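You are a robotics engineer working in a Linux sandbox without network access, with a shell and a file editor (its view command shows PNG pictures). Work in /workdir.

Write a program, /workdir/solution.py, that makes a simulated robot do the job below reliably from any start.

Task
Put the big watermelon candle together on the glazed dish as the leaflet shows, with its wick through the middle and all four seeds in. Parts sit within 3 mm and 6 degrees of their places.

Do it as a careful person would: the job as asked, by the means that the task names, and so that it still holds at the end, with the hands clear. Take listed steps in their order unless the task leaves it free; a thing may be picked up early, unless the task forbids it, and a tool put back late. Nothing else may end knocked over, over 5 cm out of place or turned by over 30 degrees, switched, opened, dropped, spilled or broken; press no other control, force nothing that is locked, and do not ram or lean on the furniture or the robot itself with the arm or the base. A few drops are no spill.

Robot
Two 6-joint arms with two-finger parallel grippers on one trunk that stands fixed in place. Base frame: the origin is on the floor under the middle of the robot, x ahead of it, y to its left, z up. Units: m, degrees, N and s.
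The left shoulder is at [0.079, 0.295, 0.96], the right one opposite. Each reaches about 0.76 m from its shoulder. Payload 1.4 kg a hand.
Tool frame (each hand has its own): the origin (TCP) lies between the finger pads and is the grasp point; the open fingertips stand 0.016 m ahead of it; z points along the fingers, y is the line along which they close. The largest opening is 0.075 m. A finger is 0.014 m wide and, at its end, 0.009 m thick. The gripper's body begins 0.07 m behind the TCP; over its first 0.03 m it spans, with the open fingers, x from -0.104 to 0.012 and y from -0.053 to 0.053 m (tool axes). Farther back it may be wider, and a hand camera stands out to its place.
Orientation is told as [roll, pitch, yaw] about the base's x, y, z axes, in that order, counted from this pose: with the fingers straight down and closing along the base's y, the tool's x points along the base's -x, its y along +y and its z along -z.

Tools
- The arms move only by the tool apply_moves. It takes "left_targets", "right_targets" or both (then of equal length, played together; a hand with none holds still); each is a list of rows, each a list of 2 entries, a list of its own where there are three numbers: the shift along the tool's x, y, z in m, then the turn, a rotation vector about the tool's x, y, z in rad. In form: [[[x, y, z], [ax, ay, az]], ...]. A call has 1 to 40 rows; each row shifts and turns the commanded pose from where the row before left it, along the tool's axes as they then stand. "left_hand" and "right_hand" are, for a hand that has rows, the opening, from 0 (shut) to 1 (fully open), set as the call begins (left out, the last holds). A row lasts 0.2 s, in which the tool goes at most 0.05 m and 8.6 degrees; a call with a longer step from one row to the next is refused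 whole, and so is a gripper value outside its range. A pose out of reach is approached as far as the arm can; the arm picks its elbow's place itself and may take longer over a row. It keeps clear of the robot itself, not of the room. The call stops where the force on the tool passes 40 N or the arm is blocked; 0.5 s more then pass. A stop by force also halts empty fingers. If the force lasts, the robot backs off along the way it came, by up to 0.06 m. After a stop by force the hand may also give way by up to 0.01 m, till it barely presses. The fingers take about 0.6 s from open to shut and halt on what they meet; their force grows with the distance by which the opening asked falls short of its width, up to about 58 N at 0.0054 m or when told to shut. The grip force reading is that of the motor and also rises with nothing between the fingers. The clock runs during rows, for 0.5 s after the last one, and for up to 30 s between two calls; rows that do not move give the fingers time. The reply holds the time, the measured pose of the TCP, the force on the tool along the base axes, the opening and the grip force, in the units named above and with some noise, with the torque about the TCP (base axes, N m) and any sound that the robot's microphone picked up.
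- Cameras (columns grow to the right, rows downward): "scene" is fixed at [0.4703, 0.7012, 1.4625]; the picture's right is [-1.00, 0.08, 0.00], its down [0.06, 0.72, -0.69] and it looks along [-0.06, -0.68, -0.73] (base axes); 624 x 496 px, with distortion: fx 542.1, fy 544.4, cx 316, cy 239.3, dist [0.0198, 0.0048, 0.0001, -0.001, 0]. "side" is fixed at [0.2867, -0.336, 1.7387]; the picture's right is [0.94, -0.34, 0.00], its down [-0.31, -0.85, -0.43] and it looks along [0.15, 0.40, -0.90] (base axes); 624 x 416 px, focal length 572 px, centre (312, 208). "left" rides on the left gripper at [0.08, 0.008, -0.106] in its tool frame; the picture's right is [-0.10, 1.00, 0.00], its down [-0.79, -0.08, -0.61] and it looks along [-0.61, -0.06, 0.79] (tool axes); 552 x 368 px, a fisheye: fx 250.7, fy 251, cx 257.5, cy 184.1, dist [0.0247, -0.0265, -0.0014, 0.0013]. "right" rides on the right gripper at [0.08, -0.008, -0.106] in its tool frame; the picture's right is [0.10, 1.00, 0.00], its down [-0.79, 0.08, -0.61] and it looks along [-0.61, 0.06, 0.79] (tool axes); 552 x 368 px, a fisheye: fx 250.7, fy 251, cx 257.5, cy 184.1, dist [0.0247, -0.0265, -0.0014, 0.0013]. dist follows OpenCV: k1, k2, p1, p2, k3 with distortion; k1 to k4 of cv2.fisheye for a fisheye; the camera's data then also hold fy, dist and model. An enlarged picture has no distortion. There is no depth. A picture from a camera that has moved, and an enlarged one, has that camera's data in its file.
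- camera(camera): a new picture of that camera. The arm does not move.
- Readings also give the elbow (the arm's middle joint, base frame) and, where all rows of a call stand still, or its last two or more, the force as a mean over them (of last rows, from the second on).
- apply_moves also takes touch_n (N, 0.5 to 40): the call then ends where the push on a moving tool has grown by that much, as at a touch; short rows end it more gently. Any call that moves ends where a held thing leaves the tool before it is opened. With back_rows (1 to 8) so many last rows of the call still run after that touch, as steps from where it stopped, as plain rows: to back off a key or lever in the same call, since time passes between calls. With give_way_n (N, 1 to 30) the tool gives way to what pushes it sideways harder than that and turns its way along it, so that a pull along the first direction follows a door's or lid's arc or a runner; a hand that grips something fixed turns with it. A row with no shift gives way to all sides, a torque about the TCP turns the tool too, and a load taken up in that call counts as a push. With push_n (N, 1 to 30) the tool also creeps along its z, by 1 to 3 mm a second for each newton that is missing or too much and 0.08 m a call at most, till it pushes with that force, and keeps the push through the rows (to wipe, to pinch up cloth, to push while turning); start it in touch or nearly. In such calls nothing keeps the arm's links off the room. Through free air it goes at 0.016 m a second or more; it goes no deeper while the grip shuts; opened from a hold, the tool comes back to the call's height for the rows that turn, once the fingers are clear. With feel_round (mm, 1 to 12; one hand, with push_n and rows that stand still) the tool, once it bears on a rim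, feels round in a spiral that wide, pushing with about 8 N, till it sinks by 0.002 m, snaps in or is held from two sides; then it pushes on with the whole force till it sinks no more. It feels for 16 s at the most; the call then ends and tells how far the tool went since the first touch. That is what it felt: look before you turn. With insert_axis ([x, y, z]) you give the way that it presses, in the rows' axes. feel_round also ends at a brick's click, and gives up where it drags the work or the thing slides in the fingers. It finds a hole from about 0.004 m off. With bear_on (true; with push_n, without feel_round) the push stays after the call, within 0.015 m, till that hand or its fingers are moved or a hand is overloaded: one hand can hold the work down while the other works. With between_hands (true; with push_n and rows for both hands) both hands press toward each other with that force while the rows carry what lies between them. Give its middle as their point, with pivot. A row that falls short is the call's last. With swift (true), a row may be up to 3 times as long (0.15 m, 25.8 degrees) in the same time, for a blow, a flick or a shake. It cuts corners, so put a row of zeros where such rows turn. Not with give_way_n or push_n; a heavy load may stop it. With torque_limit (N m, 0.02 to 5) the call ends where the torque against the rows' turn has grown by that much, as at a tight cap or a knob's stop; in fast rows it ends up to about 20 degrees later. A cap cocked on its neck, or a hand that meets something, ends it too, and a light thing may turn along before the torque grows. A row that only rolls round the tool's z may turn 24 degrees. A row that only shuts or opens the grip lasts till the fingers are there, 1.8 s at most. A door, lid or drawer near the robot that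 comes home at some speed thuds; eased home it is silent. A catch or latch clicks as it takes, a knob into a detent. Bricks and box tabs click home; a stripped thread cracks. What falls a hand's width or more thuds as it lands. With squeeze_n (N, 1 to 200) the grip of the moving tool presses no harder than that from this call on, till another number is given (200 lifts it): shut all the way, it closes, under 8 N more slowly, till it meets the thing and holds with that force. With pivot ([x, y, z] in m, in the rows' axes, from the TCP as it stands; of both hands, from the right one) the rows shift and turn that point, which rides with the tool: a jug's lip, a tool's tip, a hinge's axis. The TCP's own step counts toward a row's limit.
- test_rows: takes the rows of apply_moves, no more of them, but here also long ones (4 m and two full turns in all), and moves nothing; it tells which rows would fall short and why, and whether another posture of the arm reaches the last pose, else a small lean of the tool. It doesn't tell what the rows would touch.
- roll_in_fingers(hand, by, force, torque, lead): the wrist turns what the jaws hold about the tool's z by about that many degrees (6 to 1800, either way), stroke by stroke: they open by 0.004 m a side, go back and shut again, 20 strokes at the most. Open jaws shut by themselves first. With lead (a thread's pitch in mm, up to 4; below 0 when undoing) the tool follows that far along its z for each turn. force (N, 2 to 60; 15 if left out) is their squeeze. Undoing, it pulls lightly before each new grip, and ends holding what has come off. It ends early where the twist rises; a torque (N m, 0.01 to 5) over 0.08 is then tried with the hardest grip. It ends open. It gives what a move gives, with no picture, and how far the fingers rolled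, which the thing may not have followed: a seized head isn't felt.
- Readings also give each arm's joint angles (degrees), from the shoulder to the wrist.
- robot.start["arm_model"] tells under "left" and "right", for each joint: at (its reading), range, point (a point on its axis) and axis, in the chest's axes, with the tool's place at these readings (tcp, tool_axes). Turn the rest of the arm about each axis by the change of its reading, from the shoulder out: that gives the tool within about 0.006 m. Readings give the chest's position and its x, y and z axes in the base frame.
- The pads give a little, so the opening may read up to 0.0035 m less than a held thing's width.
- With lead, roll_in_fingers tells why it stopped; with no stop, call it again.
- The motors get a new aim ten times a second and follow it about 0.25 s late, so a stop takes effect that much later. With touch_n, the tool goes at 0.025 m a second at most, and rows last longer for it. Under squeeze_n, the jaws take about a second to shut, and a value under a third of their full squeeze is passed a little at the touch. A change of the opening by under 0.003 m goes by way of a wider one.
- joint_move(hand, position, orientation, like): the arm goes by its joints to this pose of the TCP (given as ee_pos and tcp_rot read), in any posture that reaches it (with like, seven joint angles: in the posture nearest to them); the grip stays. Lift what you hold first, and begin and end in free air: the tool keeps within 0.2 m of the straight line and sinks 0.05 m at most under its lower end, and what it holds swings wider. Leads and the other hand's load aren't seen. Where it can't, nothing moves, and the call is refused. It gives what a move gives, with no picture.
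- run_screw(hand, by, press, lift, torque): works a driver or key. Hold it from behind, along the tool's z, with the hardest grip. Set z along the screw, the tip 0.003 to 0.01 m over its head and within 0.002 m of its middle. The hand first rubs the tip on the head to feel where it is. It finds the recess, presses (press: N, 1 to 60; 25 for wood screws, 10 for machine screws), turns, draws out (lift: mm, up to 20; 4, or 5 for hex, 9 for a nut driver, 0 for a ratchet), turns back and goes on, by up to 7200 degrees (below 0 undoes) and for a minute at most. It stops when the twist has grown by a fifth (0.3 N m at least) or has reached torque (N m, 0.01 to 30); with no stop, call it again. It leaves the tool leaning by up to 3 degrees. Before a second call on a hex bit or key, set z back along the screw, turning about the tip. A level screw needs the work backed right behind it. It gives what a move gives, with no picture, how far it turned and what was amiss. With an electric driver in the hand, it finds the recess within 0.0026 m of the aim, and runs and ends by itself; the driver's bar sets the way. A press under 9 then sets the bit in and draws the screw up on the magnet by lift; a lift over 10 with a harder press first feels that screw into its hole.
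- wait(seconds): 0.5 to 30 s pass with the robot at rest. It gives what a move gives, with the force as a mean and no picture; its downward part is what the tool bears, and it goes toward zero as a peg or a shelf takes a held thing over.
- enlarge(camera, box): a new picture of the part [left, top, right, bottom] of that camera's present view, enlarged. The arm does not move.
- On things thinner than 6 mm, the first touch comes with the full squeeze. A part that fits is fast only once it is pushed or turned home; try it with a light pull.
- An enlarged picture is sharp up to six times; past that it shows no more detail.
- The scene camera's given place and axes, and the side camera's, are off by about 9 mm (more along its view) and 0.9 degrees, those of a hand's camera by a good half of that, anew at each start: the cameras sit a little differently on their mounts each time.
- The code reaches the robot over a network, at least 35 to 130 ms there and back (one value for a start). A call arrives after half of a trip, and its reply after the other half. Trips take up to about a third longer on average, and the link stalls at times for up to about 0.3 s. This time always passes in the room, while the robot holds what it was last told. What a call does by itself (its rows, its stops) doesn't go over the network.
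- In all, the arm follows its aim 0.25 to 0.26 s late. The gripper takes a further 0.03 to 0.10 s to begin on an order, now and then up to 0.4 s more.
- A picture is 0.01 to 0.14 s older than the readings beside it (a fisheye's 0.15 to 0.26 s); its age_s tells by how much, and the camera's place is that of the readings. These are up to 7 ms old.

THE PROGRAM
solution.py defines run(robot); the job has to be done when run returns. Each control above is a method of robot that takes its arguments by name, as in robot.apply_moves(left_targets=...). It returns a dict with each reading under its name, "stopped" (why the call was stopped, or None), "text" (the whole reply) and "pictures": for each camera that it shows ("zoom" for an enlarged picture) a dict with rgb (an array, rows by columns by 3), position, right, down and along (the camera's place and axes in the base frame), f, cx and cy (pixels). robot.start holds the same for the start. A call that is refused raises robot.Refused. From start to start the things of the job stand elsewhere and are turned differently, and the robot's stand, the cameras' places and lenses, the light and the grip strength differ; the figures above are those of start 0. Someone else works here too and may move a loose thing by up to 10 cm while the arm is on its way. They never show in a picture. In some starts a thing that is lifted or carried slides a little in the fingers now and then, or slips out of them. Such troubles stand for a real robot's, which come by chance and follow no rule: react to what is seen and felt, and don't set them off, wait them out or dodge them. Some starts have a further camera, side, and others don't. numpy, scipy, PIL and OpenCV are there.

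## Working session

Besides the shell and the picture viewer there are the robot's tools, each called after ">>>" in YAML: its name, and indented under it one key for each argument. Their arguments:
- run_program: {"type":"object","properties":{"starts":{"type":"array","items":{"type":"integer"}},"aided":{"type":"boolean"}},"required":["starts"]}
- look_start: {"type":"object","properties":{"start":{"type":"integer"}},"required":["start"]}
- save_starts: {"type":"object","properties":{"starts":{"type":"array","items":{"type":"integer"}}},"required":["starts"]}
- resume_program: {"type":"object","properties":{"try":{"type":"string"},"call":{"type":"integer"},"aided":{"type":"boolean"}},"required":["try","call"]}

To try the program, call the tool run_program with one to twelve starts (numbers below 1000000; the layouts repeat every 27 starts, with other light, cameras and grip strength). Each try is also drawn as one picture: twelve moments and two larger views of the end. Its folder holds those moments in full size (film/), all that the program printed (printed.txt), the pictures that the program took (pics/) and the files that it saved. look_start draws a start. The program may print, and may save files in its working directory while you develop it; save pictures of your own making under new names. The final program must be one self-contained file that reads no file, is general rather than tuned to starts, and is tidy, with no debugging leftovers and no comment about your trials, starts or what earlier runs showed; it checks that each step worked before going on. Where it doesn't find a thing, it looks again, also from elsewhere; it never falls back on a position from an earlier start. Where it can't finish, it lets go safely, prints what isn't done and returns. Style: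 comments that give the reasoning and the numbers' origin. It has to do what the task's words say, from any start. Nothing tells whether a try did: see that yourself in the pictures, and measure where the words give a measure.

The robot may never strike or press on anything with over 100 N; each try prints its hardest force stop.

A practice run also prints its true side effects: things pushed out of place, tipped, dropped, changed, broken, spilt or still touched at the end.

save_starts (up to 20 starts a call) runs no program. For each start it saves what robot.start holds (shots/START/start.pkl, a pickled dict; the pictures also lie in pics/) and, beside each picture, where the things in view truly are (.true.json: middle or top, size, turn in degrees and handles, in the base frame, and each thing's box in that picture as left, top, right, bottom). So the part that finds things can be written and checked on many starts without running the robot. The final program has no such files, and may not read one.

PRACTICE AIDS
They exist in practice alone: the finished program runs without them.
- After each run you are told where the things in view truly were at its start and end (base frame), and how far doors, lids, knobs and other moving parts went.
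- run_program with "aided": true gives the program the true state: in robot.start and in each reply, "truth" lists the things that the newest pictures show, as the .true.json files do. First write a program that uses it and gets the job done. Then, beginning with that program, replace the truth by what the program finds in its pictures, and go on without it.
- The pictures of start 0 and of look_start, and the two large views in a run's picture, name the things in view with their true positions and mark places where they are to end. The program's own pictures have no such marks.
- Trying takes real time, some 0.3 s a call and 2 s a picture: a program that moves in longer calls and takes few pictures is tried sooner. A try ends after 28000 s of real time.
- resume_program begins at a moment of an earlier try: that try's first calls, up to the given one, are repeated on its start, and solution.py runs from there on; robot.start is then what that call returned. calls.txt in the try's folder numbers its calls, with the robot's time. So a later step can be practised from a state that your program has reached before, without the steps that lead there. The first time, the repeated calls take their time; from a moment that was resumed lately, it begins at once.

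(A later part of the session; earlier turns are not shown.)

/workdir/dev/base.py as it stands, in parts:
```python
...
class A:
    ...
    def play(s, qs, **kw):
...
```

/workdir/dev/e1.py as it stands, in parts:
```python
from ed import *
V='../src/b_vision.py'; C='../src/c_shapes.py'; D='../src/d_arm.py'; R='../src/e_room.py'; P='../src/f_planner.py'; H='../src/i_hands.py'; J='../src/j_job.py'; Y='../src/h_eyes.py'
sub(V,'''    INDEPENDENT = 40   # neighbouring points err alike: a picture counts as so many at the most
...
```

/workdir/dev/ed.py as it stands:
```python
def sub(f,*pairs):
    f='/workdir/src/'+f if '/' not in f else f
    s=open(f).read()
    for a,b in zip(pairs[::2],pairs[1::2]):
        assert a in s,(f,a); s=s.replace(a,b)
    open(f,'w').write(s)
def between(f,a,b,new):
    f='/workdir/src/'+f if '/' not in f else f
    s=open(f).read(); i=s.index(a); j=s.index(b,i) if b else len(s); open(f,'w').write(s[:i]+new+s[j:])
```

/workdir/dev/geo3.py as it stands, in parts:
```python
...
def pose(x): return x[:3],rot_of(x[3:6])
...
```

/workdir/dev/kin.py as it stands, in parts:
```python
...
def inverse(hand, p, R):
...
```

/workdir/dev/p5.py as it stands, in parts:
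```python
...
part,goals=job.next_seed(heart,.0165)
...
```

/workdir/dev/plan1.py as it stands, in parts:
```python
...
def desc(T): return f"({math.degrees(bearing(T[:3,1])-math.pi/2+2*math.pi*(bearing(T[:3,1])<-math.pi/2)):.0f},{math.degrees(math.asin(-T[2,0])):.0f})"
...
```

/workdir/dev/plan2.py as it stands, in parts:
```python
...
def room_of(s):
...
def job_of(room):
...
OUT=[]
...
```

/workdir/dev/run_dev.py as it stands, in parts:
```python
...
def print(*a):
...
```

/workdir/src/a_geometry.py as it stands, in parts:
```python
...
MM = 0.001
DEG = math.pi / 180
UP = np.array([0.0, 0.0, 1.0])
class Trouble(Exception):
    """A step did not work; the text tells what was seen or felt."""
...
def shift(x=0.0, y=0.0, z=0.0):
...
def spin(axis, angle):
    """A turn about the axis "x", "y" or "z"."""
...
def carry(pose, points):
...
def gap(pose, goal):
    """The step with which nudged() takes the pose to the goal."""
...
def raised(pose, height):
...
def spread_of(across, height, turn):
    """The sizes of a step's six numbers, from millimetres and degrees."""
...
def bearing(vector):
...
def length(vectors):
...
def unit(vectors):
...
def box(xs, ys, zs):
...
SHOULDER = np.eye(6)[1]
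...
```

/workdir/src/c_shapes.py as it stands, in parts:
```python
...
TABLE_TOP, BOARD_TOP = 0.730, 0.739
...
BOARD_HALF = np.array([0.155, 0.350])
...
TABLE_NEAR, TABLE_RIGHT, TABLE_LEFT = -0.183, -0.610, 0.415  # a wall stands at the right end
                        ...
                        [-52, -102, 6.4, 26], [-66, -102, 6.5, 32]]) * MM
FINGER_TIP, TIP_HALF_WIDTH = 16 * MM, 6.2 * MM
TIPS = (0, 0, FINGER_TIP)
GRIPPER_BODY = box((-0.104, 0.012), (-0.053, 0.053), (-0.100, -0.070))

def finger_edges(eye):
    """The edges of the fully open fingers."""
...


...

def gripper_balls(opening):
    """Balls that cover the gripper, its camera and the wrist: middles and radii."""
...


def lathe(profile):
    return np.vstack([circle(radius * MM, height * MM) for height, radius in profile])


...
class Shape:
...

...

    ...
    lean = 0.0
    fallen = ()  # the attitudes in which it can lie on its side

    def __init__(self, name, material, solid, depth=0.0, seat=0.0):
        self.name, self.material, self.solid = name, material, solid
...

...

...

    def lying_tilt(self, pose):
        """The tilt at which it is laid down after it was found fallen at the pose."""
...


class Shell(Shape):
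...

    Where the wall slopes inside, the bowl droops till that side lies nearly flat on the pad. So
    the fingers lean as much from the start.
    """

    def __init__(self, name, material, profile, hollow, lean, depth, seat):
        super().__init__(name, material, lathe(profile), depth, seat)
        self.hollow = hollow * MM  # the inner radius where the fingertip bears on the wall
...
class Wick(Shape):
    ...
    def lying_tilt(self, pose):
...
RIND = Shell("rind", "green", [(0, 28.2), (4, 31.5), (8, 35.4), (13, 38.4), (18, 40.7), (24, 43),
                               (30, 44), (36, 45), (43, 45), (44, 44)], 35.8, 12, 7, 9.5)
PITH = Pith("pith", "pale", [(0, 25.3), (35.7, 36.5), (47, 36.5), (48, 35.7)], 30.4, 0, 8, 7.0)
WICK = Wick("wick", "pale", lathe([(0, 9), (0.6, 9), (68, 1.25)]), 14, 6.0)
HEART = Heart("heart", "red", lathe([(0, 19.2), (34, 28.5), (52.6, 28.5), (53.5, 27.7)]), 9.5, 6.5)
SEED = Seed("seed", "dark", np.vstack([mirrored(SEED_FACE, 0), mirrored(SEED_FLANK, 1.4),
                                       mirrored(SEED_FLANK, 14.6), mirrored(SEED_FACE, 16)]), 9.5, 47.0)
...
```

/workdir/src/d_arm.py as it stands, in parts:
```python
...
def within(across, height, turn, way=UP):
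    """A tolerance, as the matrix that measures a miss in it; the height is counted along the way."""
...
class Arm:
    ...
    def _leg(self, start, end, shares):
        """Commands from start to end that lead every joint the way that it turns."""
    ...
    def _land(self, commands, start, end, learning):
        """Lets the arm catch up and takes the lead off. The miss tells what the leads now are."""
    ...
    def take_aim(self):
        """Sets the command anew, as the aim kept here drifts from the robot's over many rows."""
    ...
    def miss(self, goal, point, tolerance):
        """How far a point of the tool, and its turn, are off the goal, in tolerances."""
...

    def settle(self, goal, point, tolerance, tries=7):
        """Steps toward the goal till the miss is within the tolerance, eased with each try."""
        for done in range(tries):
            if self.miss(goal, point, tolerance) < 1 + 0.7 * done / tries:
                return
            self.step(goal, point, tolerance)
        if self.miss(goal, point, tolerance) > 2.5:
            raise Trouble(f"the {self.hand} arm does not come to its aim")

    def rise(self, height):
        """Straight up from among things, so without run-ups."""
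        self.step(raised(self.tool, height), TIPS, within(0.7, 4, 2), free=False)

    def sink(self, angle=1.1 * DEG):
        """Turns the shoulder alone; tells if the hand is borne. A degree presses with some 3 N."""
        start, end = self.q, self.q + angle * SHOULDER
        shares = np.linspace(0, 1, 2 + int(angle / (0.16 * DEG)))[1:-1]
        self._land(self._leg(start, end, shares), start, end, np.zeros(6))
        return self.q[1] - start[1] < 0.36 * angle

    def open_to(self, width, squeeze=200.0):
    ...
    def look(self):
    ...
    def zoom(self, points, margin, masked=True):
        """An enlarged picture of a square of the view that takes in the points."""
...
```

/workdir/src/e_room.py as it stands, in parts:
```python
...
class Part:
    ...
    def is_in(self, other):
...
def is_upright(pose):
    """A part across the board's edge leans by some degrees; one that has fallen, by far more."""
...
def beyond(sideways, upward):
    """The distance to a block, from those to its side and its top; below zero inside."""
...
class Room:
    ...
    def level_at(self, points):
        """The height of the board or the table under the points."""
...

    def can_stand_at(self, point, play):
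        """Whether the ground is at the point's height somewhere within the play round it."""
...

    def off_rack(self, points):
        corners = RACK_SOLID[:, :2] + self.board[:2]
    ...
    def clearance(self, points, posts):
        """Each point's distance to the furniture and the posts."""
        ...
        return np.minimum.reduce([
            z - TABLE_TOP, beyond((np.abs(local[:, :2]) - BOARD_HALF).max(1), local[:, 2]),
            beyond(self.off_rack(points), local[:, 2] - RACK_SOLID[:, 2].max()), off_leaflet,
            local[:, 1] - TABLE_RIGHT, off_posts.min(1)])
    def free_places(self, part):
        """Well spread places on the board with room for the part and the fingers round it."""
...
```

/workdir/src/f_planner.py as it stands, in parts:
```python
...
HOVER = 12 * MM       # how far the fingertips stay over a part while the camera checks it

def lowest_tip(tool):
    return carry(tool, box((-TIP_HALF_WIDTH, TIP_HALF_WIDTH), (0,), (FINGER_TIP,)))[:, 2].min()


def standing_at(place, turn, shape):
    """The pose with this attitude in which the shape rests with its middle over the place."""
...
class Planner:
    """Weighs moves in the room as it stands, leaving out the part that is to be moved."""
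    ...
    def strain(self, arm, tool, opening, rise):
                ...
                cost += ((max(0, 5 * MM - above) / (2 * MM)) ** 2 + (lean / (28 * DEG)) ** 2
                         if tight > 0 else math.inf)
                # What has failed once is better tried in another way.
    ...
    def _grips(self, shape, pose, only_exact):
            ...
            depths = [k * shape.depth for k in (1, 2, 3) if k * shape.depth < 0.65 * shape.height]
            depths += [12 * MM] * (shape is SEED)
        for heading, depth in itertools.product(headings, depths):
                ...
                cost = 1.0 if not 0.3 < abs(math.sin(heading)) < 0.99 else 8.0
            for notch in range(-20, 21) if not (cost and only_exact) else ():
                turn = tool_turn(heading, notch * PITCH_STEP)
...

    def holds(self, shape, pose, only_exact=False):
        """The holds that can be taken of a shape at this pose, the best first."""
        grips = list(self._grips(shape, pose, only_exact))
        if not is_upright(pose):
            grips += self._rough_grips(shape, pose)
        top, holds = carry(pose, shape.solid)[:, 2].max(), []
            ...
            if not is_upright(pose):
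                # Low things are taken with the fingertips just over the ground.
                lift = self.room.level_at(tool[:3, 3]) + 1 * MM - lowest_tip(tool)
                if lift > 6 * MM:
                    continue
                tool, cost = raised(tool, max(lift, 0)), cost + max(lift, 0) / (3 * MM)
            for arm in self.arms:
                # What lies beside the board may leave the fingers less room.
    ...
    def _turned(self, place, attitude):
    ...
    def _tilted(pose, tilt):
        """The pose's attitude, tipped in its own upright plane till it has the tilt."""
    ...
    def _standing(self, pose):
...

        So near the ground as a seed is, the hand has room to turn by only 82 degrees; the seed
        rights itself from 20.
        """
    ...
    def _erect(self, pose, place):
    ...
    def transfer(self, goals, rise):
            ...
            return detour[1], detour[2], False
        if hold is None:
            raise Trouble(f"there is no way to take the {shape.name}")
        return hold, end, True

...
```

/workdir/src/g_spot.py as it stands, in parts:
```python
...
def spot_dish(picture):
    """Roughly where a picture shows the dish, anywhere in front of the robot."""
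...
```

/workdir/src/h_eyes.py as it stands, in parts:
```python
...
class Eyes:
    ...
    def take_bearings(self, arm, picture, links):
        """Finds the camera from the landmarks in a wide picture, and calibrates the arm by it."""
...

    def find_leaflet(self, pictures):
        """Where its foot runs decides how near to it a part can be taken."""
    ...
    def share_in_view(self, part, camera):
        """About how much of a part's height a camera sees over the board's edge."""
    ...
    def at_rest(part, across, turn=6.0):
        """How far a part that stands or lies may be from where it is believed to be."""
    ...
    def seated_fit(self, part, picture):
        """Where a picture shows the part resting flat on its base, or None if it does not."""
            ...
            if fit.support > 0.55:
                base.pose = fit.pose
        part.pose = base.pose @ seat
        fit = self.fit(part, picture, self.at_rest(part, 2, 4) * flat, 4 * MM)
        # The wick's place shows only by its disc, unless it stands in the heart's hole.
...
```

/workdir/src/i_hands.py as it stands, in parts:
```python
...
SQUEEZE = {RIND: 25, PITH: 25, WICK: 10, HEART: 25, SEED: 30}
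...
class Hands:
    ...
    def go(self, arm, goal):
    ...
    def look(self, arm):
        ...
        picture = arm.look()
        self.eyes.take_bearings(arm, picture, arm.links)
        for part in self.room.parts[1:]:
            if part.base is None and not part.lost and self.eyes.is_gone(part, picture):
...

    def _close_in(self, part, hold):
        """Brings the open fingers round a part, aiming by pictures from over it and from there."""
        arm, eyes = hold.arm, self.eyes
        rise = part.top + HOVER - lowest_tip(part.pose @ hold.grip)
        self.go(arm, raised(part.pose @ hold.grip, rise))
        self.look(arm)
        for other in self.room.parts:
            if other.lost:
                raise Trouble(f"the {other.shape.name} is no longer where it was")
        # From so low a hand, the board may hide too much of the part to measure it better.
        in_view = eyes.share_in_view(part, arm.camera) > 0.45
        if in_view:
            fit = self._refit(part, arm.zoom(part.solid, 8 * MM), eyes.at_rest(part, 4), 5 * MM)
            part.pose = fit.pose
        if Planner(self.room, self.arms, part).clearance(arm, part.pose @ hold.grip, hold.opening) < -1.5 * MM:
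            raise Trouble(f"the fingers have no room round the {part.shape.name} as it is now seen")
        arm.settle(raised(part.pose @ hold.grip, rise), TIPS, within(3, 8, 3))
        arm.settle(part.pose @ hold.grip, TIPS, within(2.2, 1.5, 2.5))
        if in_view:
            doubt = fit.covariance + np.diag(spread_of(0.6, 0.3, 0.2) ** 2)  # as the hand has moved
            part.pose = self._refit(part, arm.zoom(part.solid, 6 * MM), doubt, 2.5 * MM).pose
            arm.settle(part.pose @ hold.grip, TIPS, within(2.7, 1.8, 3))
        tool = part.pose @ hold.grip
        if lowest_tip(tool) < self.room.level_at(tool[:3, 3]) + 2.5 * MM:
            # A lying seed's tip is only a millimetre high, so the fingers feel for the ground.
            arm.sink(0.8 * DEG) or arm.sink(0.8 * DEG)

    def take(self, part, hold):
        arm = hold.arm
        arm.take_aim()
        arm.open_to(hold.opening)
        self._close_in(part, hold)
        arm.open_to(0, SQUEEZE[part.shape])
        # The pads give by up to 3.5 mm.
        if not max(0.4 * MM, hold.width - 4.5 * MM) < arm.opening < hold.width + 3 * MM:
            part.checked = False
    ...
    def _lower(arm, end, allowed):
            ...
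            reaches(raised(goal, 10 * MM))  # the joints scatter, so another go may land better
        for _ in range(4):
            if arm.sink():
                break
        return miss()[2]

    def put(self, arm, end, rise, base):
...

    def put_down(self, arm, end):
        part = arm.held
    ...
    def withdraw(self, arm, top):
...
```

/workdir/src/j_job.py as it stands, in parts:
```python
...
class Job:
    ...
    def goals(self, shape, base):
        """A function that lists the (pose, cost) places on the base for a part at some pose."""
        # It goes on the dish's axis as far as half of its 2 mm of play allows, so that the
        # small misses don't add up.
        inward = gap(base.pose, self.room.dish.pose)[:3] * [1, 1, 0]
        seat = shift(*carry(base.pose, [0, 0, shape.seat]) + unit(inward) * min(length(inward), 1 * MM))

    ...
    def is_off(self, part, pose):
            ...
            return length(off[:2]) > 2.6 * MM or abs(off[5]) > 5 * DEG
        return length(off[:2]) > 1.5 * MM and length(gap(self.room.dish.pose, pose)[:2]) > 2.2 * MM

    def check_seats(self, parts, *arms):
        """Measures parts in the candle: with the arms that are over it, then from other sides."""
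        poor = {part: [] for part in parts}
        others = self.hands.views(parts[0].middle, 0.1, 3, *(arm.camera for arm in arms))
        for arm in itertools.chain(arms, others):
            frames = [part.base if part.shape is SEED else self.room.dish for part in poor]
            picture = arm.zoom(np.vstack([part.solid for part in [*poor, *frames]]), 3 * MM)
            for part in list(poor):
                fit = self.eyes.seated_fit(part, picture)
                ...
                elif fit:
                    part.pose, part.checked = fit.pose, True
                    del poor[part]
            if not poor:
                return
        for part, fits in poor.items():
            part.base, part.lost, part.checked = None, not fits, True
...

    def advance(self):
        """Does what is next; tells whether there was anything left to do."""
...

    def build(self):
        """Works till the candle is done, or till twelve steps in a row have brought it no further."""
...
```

```bash
cd /workdir/dev; cat > e_now.py <<'E'
from ed import *
sub('c_shapes.py',
'FINGER_TIP, TIP_HALF_WIDTH = 16 * MM, 6.2 * MM\n',
'''# What a finger touches things with is bulkier: a stack of blocks, as felt on a table's edge.
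# For each, the z of its end, its front x and its thickness.
FINGER_BLOCKS = np.array([[16, -7, 9], [4, -32, 11], [-14, -54, 19], [-35, -62, 26], [-48, -102, 32]]) * MM
FINGER_TIP, TIP_HALF_WIDTH = 16 * MM, 7 * MM
''')
between('c_shapes.py','def gripper_balls','def lathe','''def finger_balls():
    """Balls along the ends of a finger's blocks: x, y from the pad, z and the radius."""
    balls = []
    for end, front, thickness in FINGER_BLOCKS:
        radius = thickness / 4
        first, last = front + radius, TIP_HALF_WIDTH - radius
        balls += [(x, y, end - radius, radius) for y in (radius, thickness - radius)
                  for x in np.linspace(first, last, 2 + int((last - first) / (3.3 * radius)))]
    return np.array(balls)


FINGER_BALLS = finger_balls()
# The gripper's body, its camera and the wrist.
HAND_BALLS = np.array([(x, y, -86, 25) for x in (-88, -60, -32, -4) for y in (-38, 0, 38)] + [
    (87, 0, -118, 28), (40, 0, -115, 25), (-44, 0, -130, 48), (-44, 0, -185, 55)]) * MM


def gripper_balls(opening):
    """The middles and radii of balls that cover the hand."""
    finger = FINGER_BALLS + [0, opening / 2, 0, 0]
    balls = np.vstack([finger, finger * [1, -1, 1, 1], HAND_BALLS])
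    return balls[:, :3], balls[:, 3]


''')
sub('c_shapes.py',
'''    fallen = ()  # the attitudes in which it can lie on its side
''','''    fallen = ()               # the attitudes in which it can lie on its side
    notches = range(-20, 21)  # the pitches to its axis at which it can be held, in PITCH_STEPs
''',
'''    the fingers lean as much from the start.
    """
''','''    the fingers lean as much from the start.
    """

    notches = range(8)  # beyond these, the inner finger's step or its back would meet the rim
''')
sub('f_planner.py','for notch in range(-20, 21) if not','for notch in shape.notches if not',
 'if tight > 0 else math.inf','if tight > -0.3 * MM else math.inf',
 '''    def holds(self, shape, pose, only_exact=False):
        """The holds that can be taken of a shape at this pose, the best first."""''',
 '''    def holds(self, shape, pose, only_exact=False, along=None):
        """The holds that can be taken of a shape at this pose, the best first.

        If a way is given, those are preferred whose fingers close along it.
        """''',
 '''            if not is_upright(pose):
                # Low things''','''            if along is not None:
                cost += 20 * (1 - (tool[:3, 1] @ along) ** 2)
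            if not is_upright(pose):
                # Low things''',
 '''        So near the ground as a seed is, the hand has room to turn by only 82 degrees; the seed
        rights itself from 20.''','''        So near the ground as a seed is, the hand has room to turn by only 82 degrees, with its
        camera out over the table's edge; the seed rights itself from 19.''')
sub('e_room.py','''            z - TABLE_TOP, beyond((np.abs(local[:, :2]) - BOARD_HALF).max(1), local[:, 2]),
''','''            beyond(np.maximum(TABLE_NEAR - local[:, 0], local[:, 1] - TABLE_LEFT), z - TABLE_TOP),
            beyond((np.abs(local[:, :2]) - BOARD_HALF).max(1), local[:, 2]),
''',
'''    def off_rack(''','''    def move(self, part, pose):
        """Puts a part at a new pose on the map, along with what sits in it."""
        step = shift(*gap(part.pose, pose)[:2])
        for other in self.parts:
            if other.is_in(part) or part.shape is HEART and other.shape is WICK and other.base:
                other.pose = step @ other.pose
        part.pose = pose

    def off_rack(''')
between('d_arm.py','    def settle(','    def rise(','''    def settle(self, goal, point, tolerance, tries=7):
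        """Steps toward the goal till the miss is within the tolerance, eased with each try."""
        leads, borne = self.leads.copy(), 0
        for done in range(tries):
            if self.miss(goal, point, tolerance) < 1 + 0.7 * done / tries:
                return
            before = self.tool[2, 3]
            self.step(goal, point, tolerance)
            borne += self.tool[2, 3] > max(before - 1 * MM, goal[2, 3] + 4 * MM)
            if borne == 2:
                break
        self.leads = leads  # if something is in the way, the misses tell nothing of the leads
        if borne == 2 or self.miss(goal, point, tolerance) > 2.5:
            raise Trouble(f"the {self.hand} arm does not come to its aim")

''')
between('i_hands.py','    def _close_in(','    def take(','''    def _close_in(self, part, hold):
        """Brings the open fingers round a part, aiming by pictures from over it and from there."""
        arm, eyes = hold.arm, self.eyes

        def over_ground(tool):
            return lowest_tip(tool) - self.room.level_at(tool[:3, 3])

        def aim():
            tool = part.pose @ hold.grip
            return raised(tool, max(0, 1 * MM - over_ground(tool)))

        rise = part.top + HOVER - lowest_tip(aim())
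        self.go(arm, raised(aim(), rise))
        self.look(arm)
        for other in self.room.parts:
            if other.lost:
                raise Trouble(f"the {other.shape.name} is no longer where it was")
        # From so low a hand, the board may hide too much of the part to measure it better.
        in_view = eyes.share_in_view(part, arm.camera) > 0.45
        if in_view:
            fit = self._refit(part, arm.zoom(part.solid, 8 * MM), eyes.at_rest(part, 4), 5 * MM)
            part.pose = fit.pose
        if Planner(self.room, self.arms, part).clearance(arm, aim(), hold.opening) < -1.5 * MM:
            raise Trouble(f"the fingers have no room round the {part.shape.name} as it is now seen")
        arm.settle(raised(aim(), rise), TIPS, within(3, 8, 3))
        arm.settle(aim(), TIPS, within(2.2, 1.5, 2.5))
        if in_view:
            doubt = fit.covariance + np.diag(spread_of(0.6, 0.3, 0.2) ** 2)  # as the hand has moved
            part.pose = self._refit(part, arm.zoom(part.solid, 6 * MM), doubt, 2.5 * MM).pose
            arm.settle(aim(), TIPS, within(2.7, 1.8, 3))
        if over_ground(aim()) < 2.5 * MM:
            # A lying seed's tip is only a millimetre high, so the fingers feel for the ground.
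            arm.sink_till_borne(0.8 * DEG, 2)

''')
sub('i_hands.py','''        for _ in range(4):
            if arm.sink():
                break
        return miss()[2]
''','''        arm.sink_till_borne(1.1 * DEG, 4)
        return miss()[2]
''',
'''    def put_down(self''','''    def centre(self, heart):
        """Shuts the fingers round the dish's axis, which slides the heart there, and lets go.

        The pith and the rind are drawn along as far as they are off by more than their play.
        """
        off = gap(self.room.dish.pose, heart.pose)[:3] * [1, 1, 0]
        centred = shift(*-off) @ heart.pose
        holds = Planner(self.room, self.arms, heart).holds(HEART, centred, True, unit(off))
        if not holds:
            raise Trouble("the fingers have no room round the heart")
        arm, tool = holds[0].arm, centred @ holds[0].grip
        top = max(part.top for part in self.room.parts if part.base)
        rise = top + HOVER - lowest_tip(tool)
        arm.take_aim()
        arm.open_to(holds[0].opening)
        self.go(arm, raised(tool, rise))
        picture = arm.zoom(np.vstack([heart.solid, self.room.dish.solid]), 3 * MM)
        if not self.eyes.seated_fit(heart, picture):
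            raise Trouble("the heart is not where it was seen")
        tool = arm.camera @ inverse(picture.pose) @ tool  # the dish has shown where the hand truly is
        arm.settle(raised(tool, rise), TIPS, within(3, 8, 3))
        arm.settle(tool, TIPS, within(0.7, 1.5, 2))
        arm.open_to(0, SQUEEZE[HEART] / 2)
        self.room.move(heart, centred)
        self.withdraw(arm, top)
        return arm

    def put_down(self''',
'''        self.eyes.take_bearings(arm, picture, arm.links)
        for part''','''        self.eyes.follow_dish(picture)
        self.eyes.take_bearings(arm, picture, arm.links)
        for part''')
sub('d_arm.py','''    def sink(self, angle=1.1 * DEG):
        """Turns the shoulder alone; tells if the hand is borne. A degree presses with some 3 N."""
        start, end = self.q, self.q + angle * SHOULDER
        shares = np.linspace(0, 1, 2 + int(angle / (0.16 * DEG)))[1:-1]
        self._land(self._leg(start, end, shares), start, end, np.zeros(6))
        return self.q[1] - start[1] < 0.36 * angle
''','''    def sink(self, angle):
        """Turns the shoulder alone. Where the hand is borne, a degree presses with some 3 N."""
        start, end = self.q, self.q + angle * SHOULDER
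        shares = np.linspace(0, 1, 2 + int(angle / (0.16 * DEG)))[1:-1]
        self._land(self._leg(start, end, shares), start, end, np.zeros(6))

    def sink_till_borne(self, angle, times):
        for _ in range(times):
            shoulder = self.q[1]
            self.sink(angle)
            if self.q[1] - shoulder < 0.36 * angle:
                return
''')
sub('h_eyes.py','''    def find_leaflet(''','''    def follow_dish(self, picture):
        """If a wide picture shows that the dish has been pushed, puts it there on the map."""
        dish = self.room.dish
        fit = self.fit(dish, picture, self.at_rest(dish, 3), 5 * MM)
        place = spot_dish(picture) if fit.seen >= 30 and fit.support < 0.5 else None
        if place is not None:
            fit = self.fit(dish, picture, self.at_rest(dish, 8), 15 * MM, shift(*place[:2], BOARD_TOP))
        # Up to 3.5 mm may be the camera's own error.
        if fit.seen >= 30 and fit.support > 0.75 and length(gap(dish.pose, fit.pose)[:2]) > 3.5 * MM:
            self.room.move(dish, shift(*fit.pose[:2, 3], BOARD_TOP))

    def find_leaflet(''',
'''                base.pose = fit.pose
        part.pose = base.pose @ seat
''','''                self.room.move(base, fit.pose)
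        part.pose = base.pose @ seat
''')
sub('j_job.py','''        return length(off[:2]) > 1.5 * MM and length(gap(self.room.dish.pose, pose)[:2]) > 2.2 * MM
''','''        return length(off[:2]) > 2.8 * MM  # more than its play, so it has caught on something
''',
'''        # It goes on the dish's axis as far as half of its 2 mm of play allows, so that the
        # small misses don't add up.''','''        # It goes on the dish's axis as far as its play allows (2.2 mm for the rind, 1.3 mm for
        # the others), so that the small misses don't add up.''',
'''min(length(inward), 1 * MM))''','''min(length(inward), 0.8 * MM))''',
'''        for arm in itertools.chain(arms, others):
            frames''','''        for arm in itertools.chain(arms, others):
            if self.shaken:
                self.hands.look(arm)
            frames''',
'''                    part.pose, part.checked = fit.pose, True
                    del poor[part]
            if not poor:
                return
''','''                    self.room.move(part, fit.pose)
                    part.checked = True
                    del poor[part]
            if not poor:
                return
''')
sub('j_job.py','''            if self.shaken:
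                self.hands.look(arm)
''','''            if arm not in arms or tried:
                self.hands.look(arm)
''')
between('j_job.py','    def check_seats(','            frames =','''    def check_seats(self, parts, *arms):
        """Measures parts in the candle: with the arms that are over it, then from other sides."""
        poor = {part: [] for part in parts}
        others = self.hands.views(parts[0].middle, 0.1, 3, *(arm.camera for arm in arms))
        for view, arm in enumerate(itertools.chain(arms, others)):
            if view >= len(arms):
                self.hands.look(arm)
''')
between('j_job.py','    def advance(','    def build(','''    def finish_off(self):
        """The seeds push the candle about as they go in, and the parts' plays add up to over 3 mm."""
        heart = self.parts_of(HEART)[0]
        for _ in range(4):
            self.check_seats([heart])
            if length(gap(self.room.dish.pose, heart.pose)[:2]) < 1.5 * MM:
                break
            self.hands.centre(heart)
        self.doubt_the_top()  # a later seed's fingers may also have met an earlier one

    def advance(self):
        """Does what is next; tells whether there was anything left to do."""
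        if self.upset:
            self.recover()
            self.upset = False
        placed, to_do = self.placed(), self.to_do()
        if not to_do and not self.inspected:
            self.finish_off()
        self.inspected = not to_do
        unchecked = [part for part in placed if not part.checked]
        if unchecked:
            self.check_seats(unchecked)
        elif to_do and placed and ORDER.index(placed[-1].shape) > ORDER.index(to_do[0]):
            self.clear_away(placed[-1])
        elif to_do:
            self.bring_map_up_to_date(to_do[0])
            self.move_one(to_do[0], self.parts_of(BASES[to_do[0]])[0])
        return bool(unchecked or to_do)

''')
sub('i_hands.py','''        self.withdraw(arm, top)
        return arm
''','''        self.withdraw(arm, top)
''')
sub('f_planner.py','''        if hold is None:
            raise Trouble(f"there is no way''','''        if hold is None:
            self.part.checked = False  # perhaps it lies otherwise than it seemed to
            raise Trouble(f"there is no way''')
E
python3 e_now.py; cat plan2.py p5.py
```

```text
# plan2.py STARTS: the planner on true layouts, with teleporting arms
from lib import *
import time
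MOUNT=np.eye(4); MOUNT[:3,3]=[.08,0,-.106]; MOUNT[:3,:3]=np.array([[0,1,0],[-.79,0,-.61],[-.61,0,.79]]).T
class FA(Arm):
    def __init__(s,h):
        s.hand=h; s.calibration=Calibration(h,MOUNT); s.held=None; s.mishaps=[]; s.opening=.075; s.links=s.q=s.joints(PARKING[h])
    def glide(s,q): s.links=s.q=q
def room_of(s):
    T=truth(s); D=[t for t in T if 'dish' in t['name']]; D=D[0]['centre'] if D else (0.385,0.08)
    room=Room(np.array([D[0]+.05,D[1],BOARD_TOP]))
    for t in T:
        k=[k for k in SH if k in t['name'] and k!='dish']
        if k:
            sh=SH[k[0]]; R=spin('z',(t['yaw']+180*(sh is SEED))*DEG); tilt=t['tilt']*(t['tilt']>5)
            if tilt: R=spin('z',ODD.get(s,0)*DEG)@(spin('y',tilt*DEG) if sh is not SEED else SEED.fallen[0])
            p=Part(sh,shift(*t['centre'])@R@shift(z=-sh.height/2)); p.checked=True; room.parts.append(p)
    return room
ODD={9:0,14:-136,22:0}
def desc(arm,T):
    q=arm.calibration.joints(T)/DEG
    return f"({math.degrees(wrapped(bearing(T[:3,1])-math.pi/2)):.0f},{math.degrees(math.asin(-T[2,0])):.0f},e{q[2]:.0f})"
class FH(Hands):
    def take(s,part,hold):
        arm=hold.arm; arm.opening=hold.opening; T=part.pose@hold.grip; rise=part.top+HOVER-lowest_tip(T)
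        s.go(arm,raised(T,rise)); arm.glide(arm.joints(raised(T,.02))); arm.opening=hold.width; arm.held,arm.in_hand=part,inverse(hold.grip)
        OUT.append(f"{part.shape.name[:2]} {arm.hand[0]}{desc(arm,T)}")
    def put(s,arm,end,rise,base):
        s.go(arm,raised(end,rise)@inverse(arm.in_hand)); part,arm.held=arm.held,None; part.pose,part.base=end,base; T=end@inverse(arm.in_hand); OUT[-1]+='>'+desc(arm,T)+('' if base else '*')
        arm.opening+=.009; arm.glide(arm.joints(raised(T,part.top+HOVER-lowest_tip(T))))
    def put_down(s,arm,end): s.put(arm,end,HOVER,None)
def job_of(room):
    j=Job.__new__(Job); j.arms=[FA(h) for h in SIDE]; j.room=room; j.hands=FH(room,j.arms,None); j.check_seat=lambda *a:None; return j
OUT=[]
def simulate(j):
    for step,sh in enumerate(ORDER):
        for k in range(5):
            if sum(p.base is not None for p in j.room.parts)>step: break
            try: j.move_one(sh,j.parts_of(BASES[sh])[0])
            except Trouble as e: OUT.append(f'FAIL {e}'); return
        else: OUT.append('LOOP'); return
if __name__=='__main__':
  for s in map(int,sys.argv[1:]):
    t0=time.time(); OUT.clear(); simulate(job_of(room_of(s))); print(s,f'{time.time()-t0:.0f}s',' '.join(OUT),flush=True)
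from lib import *
import time
job=load_ck('../runs/025_start22/ck_0295.pkl')[0]
seed=[p for p in job.room.parts if p.shape is SEED and p.base is None][0]
seed.pose=seed.pose @ shift(z=SEED.height) @ spin("x", math.pi)
P=Planner(job.room,job.arms)
for arm,tool in P.viewpoints(seed.middle,.067,4,[]):
    eye=(tool@arm.calibration.mount); print(arm.hand,arm.joints(tool)/DEG,unit(eye[:3,3]-seed.middle),job.eyes.share_in_view(seed,eye))
t=time.time()
P=Planner(job.room,job.arms,seed)
for h in P.holds(SEED,seed.pose)[:10]:
    tool=seed.pose@h.grip
    print(h.arm.hand,h.style,f'{h.cost:.1f} {h.opening/MM:.0f}',tool[:3,3]/MM,tool[:3,2],h.arm.joints(tool)/DEG,f'{P.clearance(h.arm,tool,h.opening)/MM:.1f}',job.eyes.share_in_view(seed,raised(tool,.018)@h.arm.calibration.mount))
heart=job.parts_of(HEART)[0]
part,goals=job.next_seed(heart,.0165)
h,end,final=P.transfer(goals,.0165); print(h.style,h.cost,end,final,time.time()-t,h.arm.joints(end@h.grip)/DEG)
```

```bash
cd /workdir/dev; sed -i 's/j.check_seat=lambda/j.check_seats=lambda/' plan2.py; export OMP_NUM_THREADS=1; (python3 plan2.py $(seq 0 13) > /tmp/a.txt 2>&1 &  python3 plan2.py $(seq 14 26) > /tmp/b.txt 2>&1; wait); cat /tmp/a.txt /tmp/b.txt | sed 's/,e[0-9]*//g'; python3 p5.py
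```

```text
0 29s ri l(0,0)>(0,0) pi l(0,-0)>(30,-0) wi l(0,-0)>(-135,-0) he r(0,45)>(45,45) se r(18,22)>(53,22) se r(47,15)>(47,15)* se l(-133,7)>(-37,7) se r(126,-0)>(-69,-0)* se l(-69,-0)>(-127,-0) se r(46,37)>(-44,37)* se l(46,15)>(-37,15)
1 5s ri l(15,0)>(15,0) pi l(0,-0)>(0,-0) wi l(-150,-0)>(-135,-0) he l(-150,-22)>(-150,-22) se r(-36,7)>(59,7) se r(10,-0)>(149,-0) se r(81,-0)>(149,-0) se r(-77,22)>(59,22)
2 14s ri l(60,0)>(60,0) pi l(0,30)>(0,30) wi r(15,30)>(15,30) he r(15,30)>(45,30) se r(105,7)>(37,7) se r(-41,7)>(-53,7) se l(80,22)>(-53,22) se r(-15,30)>(30,30)* se r(-60,15)>(37,15)
3 5s ri l(45,0)>(45,0) pi l(0,-0)>(0,-0) wi l(90,-0)>(-135,-0) he r(-90,-15)>(165,-15) se l(-62,-0)>(-144,-0) se r(20,-0)>(-54,-0) se r(-13,-7)>(-54,-7) se r(17,30)>(36,30)
4 5s ri l(30,0)>(30,0) pi l(0,-0)>(0,-0) wi l(0,-0)>(0,-0) he l(90,-0)>(30,-0) se r(7,15)>(59,15) se l(53,-7)>(-121,-7) se r(6,-0)>(149,-0) se l(-78,22)>(-31,22)
5 14s ri l(15,-0)>(15,-0) pi l(0,-0)>(30,-0) wi l(105,-15)>(-150,-15) he l(-30,22)>(-30,22) se r(-23,-0)>(-45,-0) se r(110,7)>(45,7) se r(-83,-0)>(-45,-0) se l(-62,30)>(-137,30)* se l(28,-0)>(-135,-0)
6 5s ri l(30,-0)>(30,-0) pi l(0,-0)>(0,-0) wi l(0,-0)>(30,-0) he r(0,-0)>(120,-0) se r(-8,-0)>(-40,-0) se r(-92,7)>(50,7) se r(-8,-0)>(50,-0) se r(7,-0)>(-40,-0)
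7 17s ri l(45,-0)>(45,-0) pi l(0,-0)>(15,-0) wi l(0,-0)>(60,-0) he r(15,30)>(60,30) se r(-64,-7)>(144,-7) se r(77,22)>(54,22) se r(86,-0)>(144,-0) se l(-56,37)>(-56,37)* se l(-71,-0)>(-126,-0)
8 22s ri l(30,0)>(30,0) pi l(0,-0)>(0,-0) wi l(0,30)>(0,30) he r(75,-22)>(165,-22) se l(90,-0)>(-31,-0) se l(-154,-7)>(-121,-7) se r(67,30)>(59,30) se r(-15,-0)>(-15,-0)* se l(-15,7)>(-31,7)
9 48s ri l(30,0)>(30,0) pi l(0,-0)>(15,-0) wi l(0,44)>(-120,1)* wi l(60,44)>(90,-52)* wi l(0,-0)>(60,0) he r(0,-7)>(-75,-7) se r(27,7)>(41,7) se r(71,22)>(41,22) se r(72,-0)>(-49,-0) se l(-76,37)>(-121,37)* se l(44,15)>(-49,15)
10 25s ri l(0,0)>(30,0) pi l(0,-0)>(75,-0) wi l(0,22)>(-30,22) he r(0,22)>(30,22) se r(-99,15)>(41,15) se r(-56,30)>(41,30) se l(-37,37)>(-49,37) se r(35,45)>(35,45)* se l(-130,15)>(-49,15)
11 12s ri l(15,-0)>(15,-0) pi l(0,-0)>(0,-0) wi l(0,-0)>(0,-0) he r(0,-15)>(-60,-15) se r(-58,7)>(54,7) se r(-19,22)>(54,22) se r(33,-0)>(144,-0) se r(35,30)>(-40,30)* se l(-25,-0)>(-36,-0)
12 15s ri l(75,-0)>(75,-0) pi r(45,45)>(45,45) wi l(-15,45)>(-15,45) he r(0,30)>(15,30) se l(-2,22)>(-39,22) se r(65,22)>(51,22) se r(-83,30)>(51,30) se r(112,-7)>(-68,-7)* se l(-83,15)>(-39,15)
13 3s ri l(15,0)>(15,0) pi l(0,-0)>(0,-0) wi l(0,-0)>(0,-0) he r(0,-0)>(-60,-0) se r(-65,-0)>(-43,-0) se r(-4,7)>(47,7) se r(-28,-0)>(137,-0) se r(5,7)>(47,7)
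14 9s ri l(0,0)>(0,0) pi l(0,-0)>(0,-0) wi l(75,-0)>(75,-0) he r(44,30)>(-76,-45)* he l(75,-8)>(30,-8) se l(31,-0)>(59,-0) se r(13,-0)>(149,-0) se r(-16,7)>(59,7) se r(3,-0)>(149,-0)
15 4s ri l(45,-0)>(45,-0) pi l(0,-0)>(0,-0) wi l(0,-0)>(0,-0) he r(105,-0)>(-60,-0) se l(-121,-0)>(55,-0) se r(0,-0)>(-35,-0) se r(-18,-0)>(145,-0) se r(0,15)>(55,15)
16 5s ri l(30,0)>(30,0) pi l(0,-0)>(0,-0) wi l(0,-0)>(0,-0) he r(60,-15)>(165,-15) se r(-43,7)>(42,7) se r(67,22)>(42,22) se r(69,-7)>(-48,-7) se r(12,-0)>(-48,-0)
17 13s ri l(15,0)>(15,0) pi l(0,-0)>(15,-0) wi r(15,37)>(15,37) he r(15,-15)>(150,-15) se r(65,7)>(61,7) se r(83,-7)>(151,-7) se r(27,-0)>(151,-0) se l(-48,37)>(-48,37)* se l(-63,-0)>(-119,-0)
18 4s ri l(15,0)>(15,0) pi l(0,-0)>(0,-0) wi l(105,-0)>(-150,-0) he l(-30,22)>(45,22) se l(-27,-0)>(-127,-0) se l(-87,-0)>(-127,-0) se r(-40,-0)>(-37,-0) se r(-61,-0)>(-37,-0)
19 6s ri l(15,-0)>(15,-0) pi l(0,-0)>(0,-0) wi l(90,-0)>(-135,-0) he r(30,22)>(90,22) se l(-26,-0)>(-40,-0) se l(-138,-7)>(50,-7) se r(42,15)>(50,15) se r(74,7)>(140,7)
20 18s ri l(45,-0)>(45,-0) pi l(0,-0)>(15,-0) wi l(90,-15)>(-150,-15) he r(120,-15)>(-75,-15) se r(12,-0)>(149,-0) se r(40,22)>(-31,22) se r(2,22)>(59,22) se r(15,30)>(45,30)* se l(-150,-0)>(-121,-0)
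21 5s ri l(0,-0)>(0,-0) pi l(0,-0)>(0,-0) wi l(-135,-7)>(-135,-7) he r(15,-15)>(165,-15) se l(-104,-0)>(-125,-0) se r(84,7)>(55,7) se r(-88,-0)>(145,-0) se l(12,22)>(-35,22)
22 55s ri l(45,0)>(45,0) pi l(0,-0)>(60,-0) wi l(-15,45)>(-15,45) he r(15,30)>(15,30) se l(-63,15)>(-47,15) se r(-35,22)>(43,22) se r(71,30)>(43,30) se l(0,45)>(-60,45)* se r(-60,-30)>(-15,52)* se l(-84,12)>(-129,15)* se l(51,23)>(-47,23)
23 9s ri l(0,0)>(0,0) pi l(0,-0)>(0,-0) wi l(0,-0)>(0,-0) he r(0,-15)>(165,-15) se l(-117,7)>(-41,7) se l(0,22)>(-131,22) se r(14,7)>(-41,7) se r(41,22)>(49,22)
24 8s ri l(0,-0)>(0,-0) pi l(0,-0)>(0,-0) wi l(0,-0)>(0,-0) he r(135,-15)>(-60,-15) se l(-28,7)>(-39,7) se l(50,-0)>(-39,-0) se r(120,15)>(51,15) se r(-34,22)>(51,22)
25 23s ri l(75,0)>(75,0) pi l(0,-0)>(60,-0) wi l(-45,22)>(-45,22) he r(15,45)>(60,45) se l(51,15)>(-44,15) se r(-64,22)>(46,22) se r(-47,30)>(46,30) se r(0,-0)>(-75,-0)* se l(-75,22)>(-44,22)
26 24s ri l(0,0)>(0,0) pi l(0,-0)>(0,-0) wi l(-15,30)>(-15,30) he r(0,37)>(75,37) se l(-86,7)>(-39,7) se r(96,22)>(51,22) se r(-78,-0)>(-63,-0)* se l(-63,-0)>(-129,-0) se l(-34,37)>(-94,37)* se l(26,-0)>(-39,-0)
left [ -14.77   67.11   51.13   33.09   -6.51 -108.6 ] [-0.13  0.57  0.81] 1.0
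left [-12.18  67.29  50.84  32.82   6.97  95.16] [-0.5  -0.42  0.75] 1.0
left [ -9.86  63.62  62.09  11.64 -13.21 -19.86] [-0.78  0.52  0.34] 0.65625
left None 10.9 34 [696.56 141.92 747.26] [ 0.71  0.   -0.71] [-15.94  79.79  37.07  19.64  12.16   6.18] 1.9 0.4375
left None 11.9 27 [696.56 141.92 747.26] [ 0.71  0.   -0.71] [-15.94  79.79  37.07  19.64  12.16   6.18] 1.9 0.4375
left None 16.2 25 [697.69 145.56 747.26] [ 0.61 -0.35 -0.71] [-11.24  80.89  34.76  21.35 -12.27 -18.82] 1.4 0.65625
None 10.904595700048358 [[-0.73 -0.24 -0.64  0.41]
 [-0.61 -0.18  0.77 -0.09]
 [-0.3   0.95 -0.01  0.74]
 [ 0.    0.    0.    1.  ]] False 12.735267162322998 [-51.06  45.51 105.1  -13.3   15.49  10.16]
```

```bash
cd /workdir/dev; cat > e_now.py <<'E'
from ed import *
sub('f_planner.py','''                # Low things are taken with the fingertips just over the ground.
                lift = self.room.level_at(tool[:3, 3]) + 1 * MM - lowest_tip(tool)
                if lift > 6 * MM:
                    continue
                tool, cost = raised(tool, max(lift, 0)), cost + max(lift, 0) / (3 * MM)
''','''                # Low things are taken with the fingertips on the ground. A lying seed always is,
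                # as its tip is only a millimetre high.
                lift = 0.5 * MM - self.room.over_ground(tool)
                if lift > 6 * MM:
                    continue
                if lift > 0 or shape is SEED:
                    tool, cost = raised(tool, lift), cost + abs(lift) / (3 * MM)
''',
'''def lowest_tip(tool):
    return carry(tool, box((-TIP_HALF_WIDTH, TIP_HALF_WIDTH), (0,), (FINGER_TIP,)))[:, 2].min()


''','')
sub('c_shapes.py','def finger_edges(','''def lowest_tip(tool):
    return carry(tool, box((-TIP_HALF_WIDTH, TIP_HALF_WIDTH), (0,), (FINGER_TIP,)))[:, 2].min()


def finger_edges(''')
sub('e_room.py','    def can_stand_at(','''    def over_ground(self, tool):
        return lowest_tip(tool) - self.level_at(carry(tool, TIPS))

    def can_stand_at(''')
sub('i_hands.py','''        arm, eyes = hold.arm, self.eyes

        def over_ground(tool):
            return lowest_tip(tool) - self.room.level_at(tool[:3, 3])

        def aim():
            tool = part.pose @ hold.grip
            return raised(tool, max(0, 1 * MM - over_ground(tool)))
''','''        arm, eyes = hold.arm, self.eyes
        grounded = self.room.over_ground(part.pose @ hold.grip) < 2 * MM

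        def aim():
            tool = part.pose @ hold.grip
            return raised(tool, grounded * (1 * MM - self.room.over_ground(tool)))
''','''        if over_ground(aim()) < 2.5 * MM:
            # A lying seed's tip is only a millimetre high, so the fingers feel for the ground.
''','''        if grounded:
''')
E
python3 e_now.py; cat > plan3.py <<'E'
# lying seeds at several places on all boards
from plan2 import *
rng=np.random.default_rng(int(sys.argv[1]))
for k in range(int(sys.argv[2])):
    s=int(rng.integers(27)); room=room_of(s); j=job_of(room); base=room.dish
    room.parts=[room.dish]
    for sh in (RIND,PITH,WICK,HEART):
        b=[p for p in room.parts if p.shape is BASES[sh]][0]; p=Part(sh,b.pose@shift(z=sh.seat)@spin('z',50*DEG*(sh is HEART))); p.base=b; room.parts.append(p)
    heart=p
    for pk in pockets_of(heart)[:3]: q=Part(SEED,pk); q.base=heart; room.parts.append(q)
    while True:
        pl=room.board+[rng.uniform(-.14,.13),rng.uniform(-.33,.33),0]
        if length(pl-room.dish.pose[:3,3])>.1 and room.off_rack(pl)>.02: break
    seed=Part(SEED,standing_at(pl,spin('z',rng.uniform(0,6.3))@SEED.fallen[0],SEED)); room.parts.append(seed)
    if seed.pose[0,2]>0: seed.pose=seed.pose @ shift(z=SEED.height) @ spin("x", math.pi)
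    OUT.clear(); t0=time.time()
    for n in range(6):
        if seed.base: break
        try: j.move_one(SEED,heart)
        except Trouble as e: OUT.append(f'FAIL {e}'); break
        if not seed.base and is_upright(seed.pose): seed.pose=standing_at(seed.middle*[1,1,0]+BOARD_TOP*UP,spin('z',bearing(seed.pose[:,0])),SEED)
    print(room.board[:2],pl[:2],f'{time.time()-t0:.0f}s',' '.join(OUT),flush=True)
E
export OMP_NUM_THREADS=1; (python3 plan3.py 1 7 > /tmp/a.txt 2>&1 &  python3 plan3.py 2 7 > /tmp/b.txt 2>&1; wait); cat /tmp/a.txt /tmp/b.txt | sed 's/,e[0-9]*//g'
```

```text
[0.54 0.03] [ 0.65 -0.2 ] 7s se r(-18,38)>(162,-44)* se l(-128,22)>(-40,22)
[0.39 0.03] [ 0.47 -0.03] 18s FAIL there is no way to take the seed
[ 0.54 -0.07] [ 0.6  -0.04] 23s se r(60,37)>(90,37)* se r(149,-23)>(-31,59)* se r(-101,-7)>(140,-7)
[0.54 0.08] [ 0.61 -0.05] 15s se r(-16,37)>(149,-44)* se l(-101,-0)>(-146,-0)* se l(34,15)>(-40,15)
[0.48 0.13] [0.42 0.3 ] 10s se l(101,-22)>(-49,59)* se l(62,-0)>(-40,-0)
[0.43 0.08] [0.43 0.4 ] 18s se l(-13,38)>(92,-44)* se l(-18,-0)>(27,-0)* se l(-153,-0)>(-40,-0)
[ 0.54 -0.07] [ 0.54 -0.22] 10s se r(58,38)>(148,-44)* se r(38,7)>(140,7)
[0.54 0.03] [0.48 0.24] 7s se l(33,38)>(-162,-44)* se l(-92,22)>(-40,22)
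[0.48 0.03] [0.51 0.18] 8s se l(-112,-8)>(-52,74)* se r(17,-7)>(140,-7)
[0.43 0.08] [0.37 0.18] 28s se r(0,45)>(60,45)* se r(-97,-30)>(98,52)* se l(-152,-0)>(-40,-0)
[0.43 0.08] [0.48 0.03] 27s se r(0,22)>(30,22)* se r(-101,-30)>(109,52)* se l(-141,7)>(-40,7)
[0.54 0.03] [ 0.58 -0.04] 8s se r(68,38)>(173,-44)* se l(-118,22)>(-40,22)
[0.48 0.13] [0.59 0.31] 9s se l(115,-22)>(-50,59)* se l(60,-0)>(-40,-0)
[0.39 0.13] [0.37 0.26] 19s FAIL there is no way to take the seed
```

```bash
cd /workdir/dev; cat > e_now.py <<'E'
from ed import *
between('c_shapes.py','def finger_balls','FINGER_BALLS =','''def finger_balls():
    """Balls along the ends of a finger's blocks: x, y from the pad, z and the radius.

    On the two blocks that come close to things they are mere points, to keep the corners.
    """
    balls = []
    for (end, front, thickness), radius in zip(FINGER_BLOCKS, np.array([0, 0, 4, 6, 8]) * MM):
        first, last = front + radius, TIP_HALF_WIDTH - radius
        balls += [(x, y, end - radius, radius) for y in (radius, thickness - radius)
                  for x in np.linspace(first, last, 2 + int((last - first) / (7.5 * MM + 2 * radius)))]
    return np.array(balls)


''')
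sub('f_planner.py','depths += [12 * MM] * (shape is SEED)','depths += [5.5 * MM, 7.5 * MM, 12 * MM] * (shape is SEED)')
E
python3 e_now.py; export OMP_NUM_THREADS=1; python3 -c "
from lib import *
print(len(FINGER_BALLS)); print(FINGER_BALLS[:20:2]/MM)"; (python3 plan3.py 1 7 > /tmp/a.txt 2>&1 &  python3 plan3.py 2 7 > /tmp/b.txt 2>&1; wait); cat /tmp/a.txt /tmp/b.txt | sed 's/,e[0-9]*//g'
```

```text
48
[[ -7.    0.   16.    0. ]
 [  7.    0.   16.    0. ]
 [  0.    9.   16.    0. ]
 [-32.    0.    4.    0. ]
 [-19.    0.    4.    0. ]
 [ -6.    0.    4.    0. ]
 [  7.    0.    4.    0. ]
 [-25.5  11.    4.    0. ]
 [-12.5  11.    4.    0. ]
 [  0.5  11.    4.    0. ]]
[0.54 0.03] [ 0.65 -0.2 ] 12s se r(-18,38)>(162,-44)* se l(-128,22)>(-40,22)
[0.39 0.03] [ 0.47 -0.03] 29s FAIL there is no way to take the seed
[ 0.54 -0.07] [ 0.6  -0.04] 8s se l(-61,37)>(-136,-44)* se r(154,15)>(-40,15)
[0.54 0.08] [ 0.61 -0.05] 7s se r(-16,37)>(134,-44)* se l(64,15)>(-40,15)
[0.48 0.13] [0.42 0.3 ] 12s se l(101,-22)>(-49,59)* se l(62,-0)>(-40,-0)
[0.43 0.08] [0.43 0.4 ] 19s se l(-13,38)>(92,-44)* se l(-18,-0)>(27,-0)* se l(-153,-0)>(-40,-0)
[ 0.54 -0.07] [ 0.54 -0.22] 8s se r(58,38)>(133,-44)* se r(23,-0)>(140,-0)
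[0.54 0.03] [0.48 0.24] 10s se l(33,38)>(-162,-44)* se l(-92,22)>(-40,22)
[0.48 0.03] [0.51 0.18] 11s se l(-112,-8)>(-52,74)* se r(17,-7)>(140,-7)
[0.43 0.08] [0.37 0.18] 33s se r(60,30)>(90,30)* se r(53,37)>(-112,-44)* se r(-2,-0)>(140,-0)
[0.43 0.08] [0.48 0.03] 36s se r(0,22)>(0,22)* se r(49,37)>(-101,-44)* se r(9,-0)>(140,-0)
[0.54 0.03] [ 0.58 -0.04] 9s se r(68,38)>(173,-44)* se l(-118,22)>(-40,22)
[0.48 0.13] [0.59 0.31] 10s se l(115,-22)>(-50,59)* se l(60,-0)>(-40,-0)
[0.39 0.13] [0.37 0.26] 9s se r(39,38)>(-96,-44)* se l(-27,22)>(-40,22)
```

```bash
cd /workdir/dev; sed -e 's/^    OUT.clear(); t0.*/    if k==1: break\n    continue/' plan3.py > q4.py; cat >> q4.py <<'E'
P=Planner(room,j.arms,seed); pose=seed.pose
print(pose, len(P.holds(SEED,pose)))
for h in P.holds(SEED,pose)[:8]: print(h.arm.hand,h.style,f'{h.cost:.1f}',desc(h.arm,pose@h.grip))
lying=P._tilted(pose,SEED.lying_tilt(pose))
for place in room.free_places(seed):
    print(place,np.array([P._erect(stop,place)[0] for stop in P._turned(place,lying)[::2]]).round(0))
E
OMP_NUM_THREADS=1 python3 q4.py 1 3
```

```text
[[-0.3   0.11 -0.95  0.48]
 [ 0.89 -0.33 -0.32 -0.03]
 [-0.35 -0.94  0.    0.74]
 [ 0.    0.    0.    1.  ]] 108
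right (-11, 0) 1.8 (18,8,e59)
right (-11, 0) 1.8 (18,8,e61)
right (-11, 0) 1.8 (18,8,e60)
right (-11, 0) 1.8 (18,8,e57)
right (-10, 0) 2.4 (18,15,e74)
right (-10, 0) 2.4 (18,15,e76)
right (-10, 0) 2.4 (18,15,e75)
right (-10, 0) 2.4 (18,15,e73)
[ 0.26 -0.07  0.74] [inf inf inf inf inf inf inf inf inf inf inf inf]
[ 0.45 -0.    0.74] [inf inf inf inf inf inf inf inf inf inf inf inf]
[ 0.28 -0.12  0.74] [inf inf inf inf inf inf inf inf inf inf inf inf]
[0.26 0.13 0.74] [inf inf inf inf inf inf inf inf inf inf inf inf]
[0.4  0.14 0.74] [inf inf inf inf inf inf inf inf inf inf inf inf]
[0.43 0.2  0.74] [inf inf inf inf inf inf inf inf inf inf inf inf]
[ 0.39 -0.11  0.74] [inf inf inf inf inf inf inf inf inf inf inf inf]
[ 0.42 -0.17  0.74] [inf inf inf inf inf inf inf inf inf inf inf inf]
```

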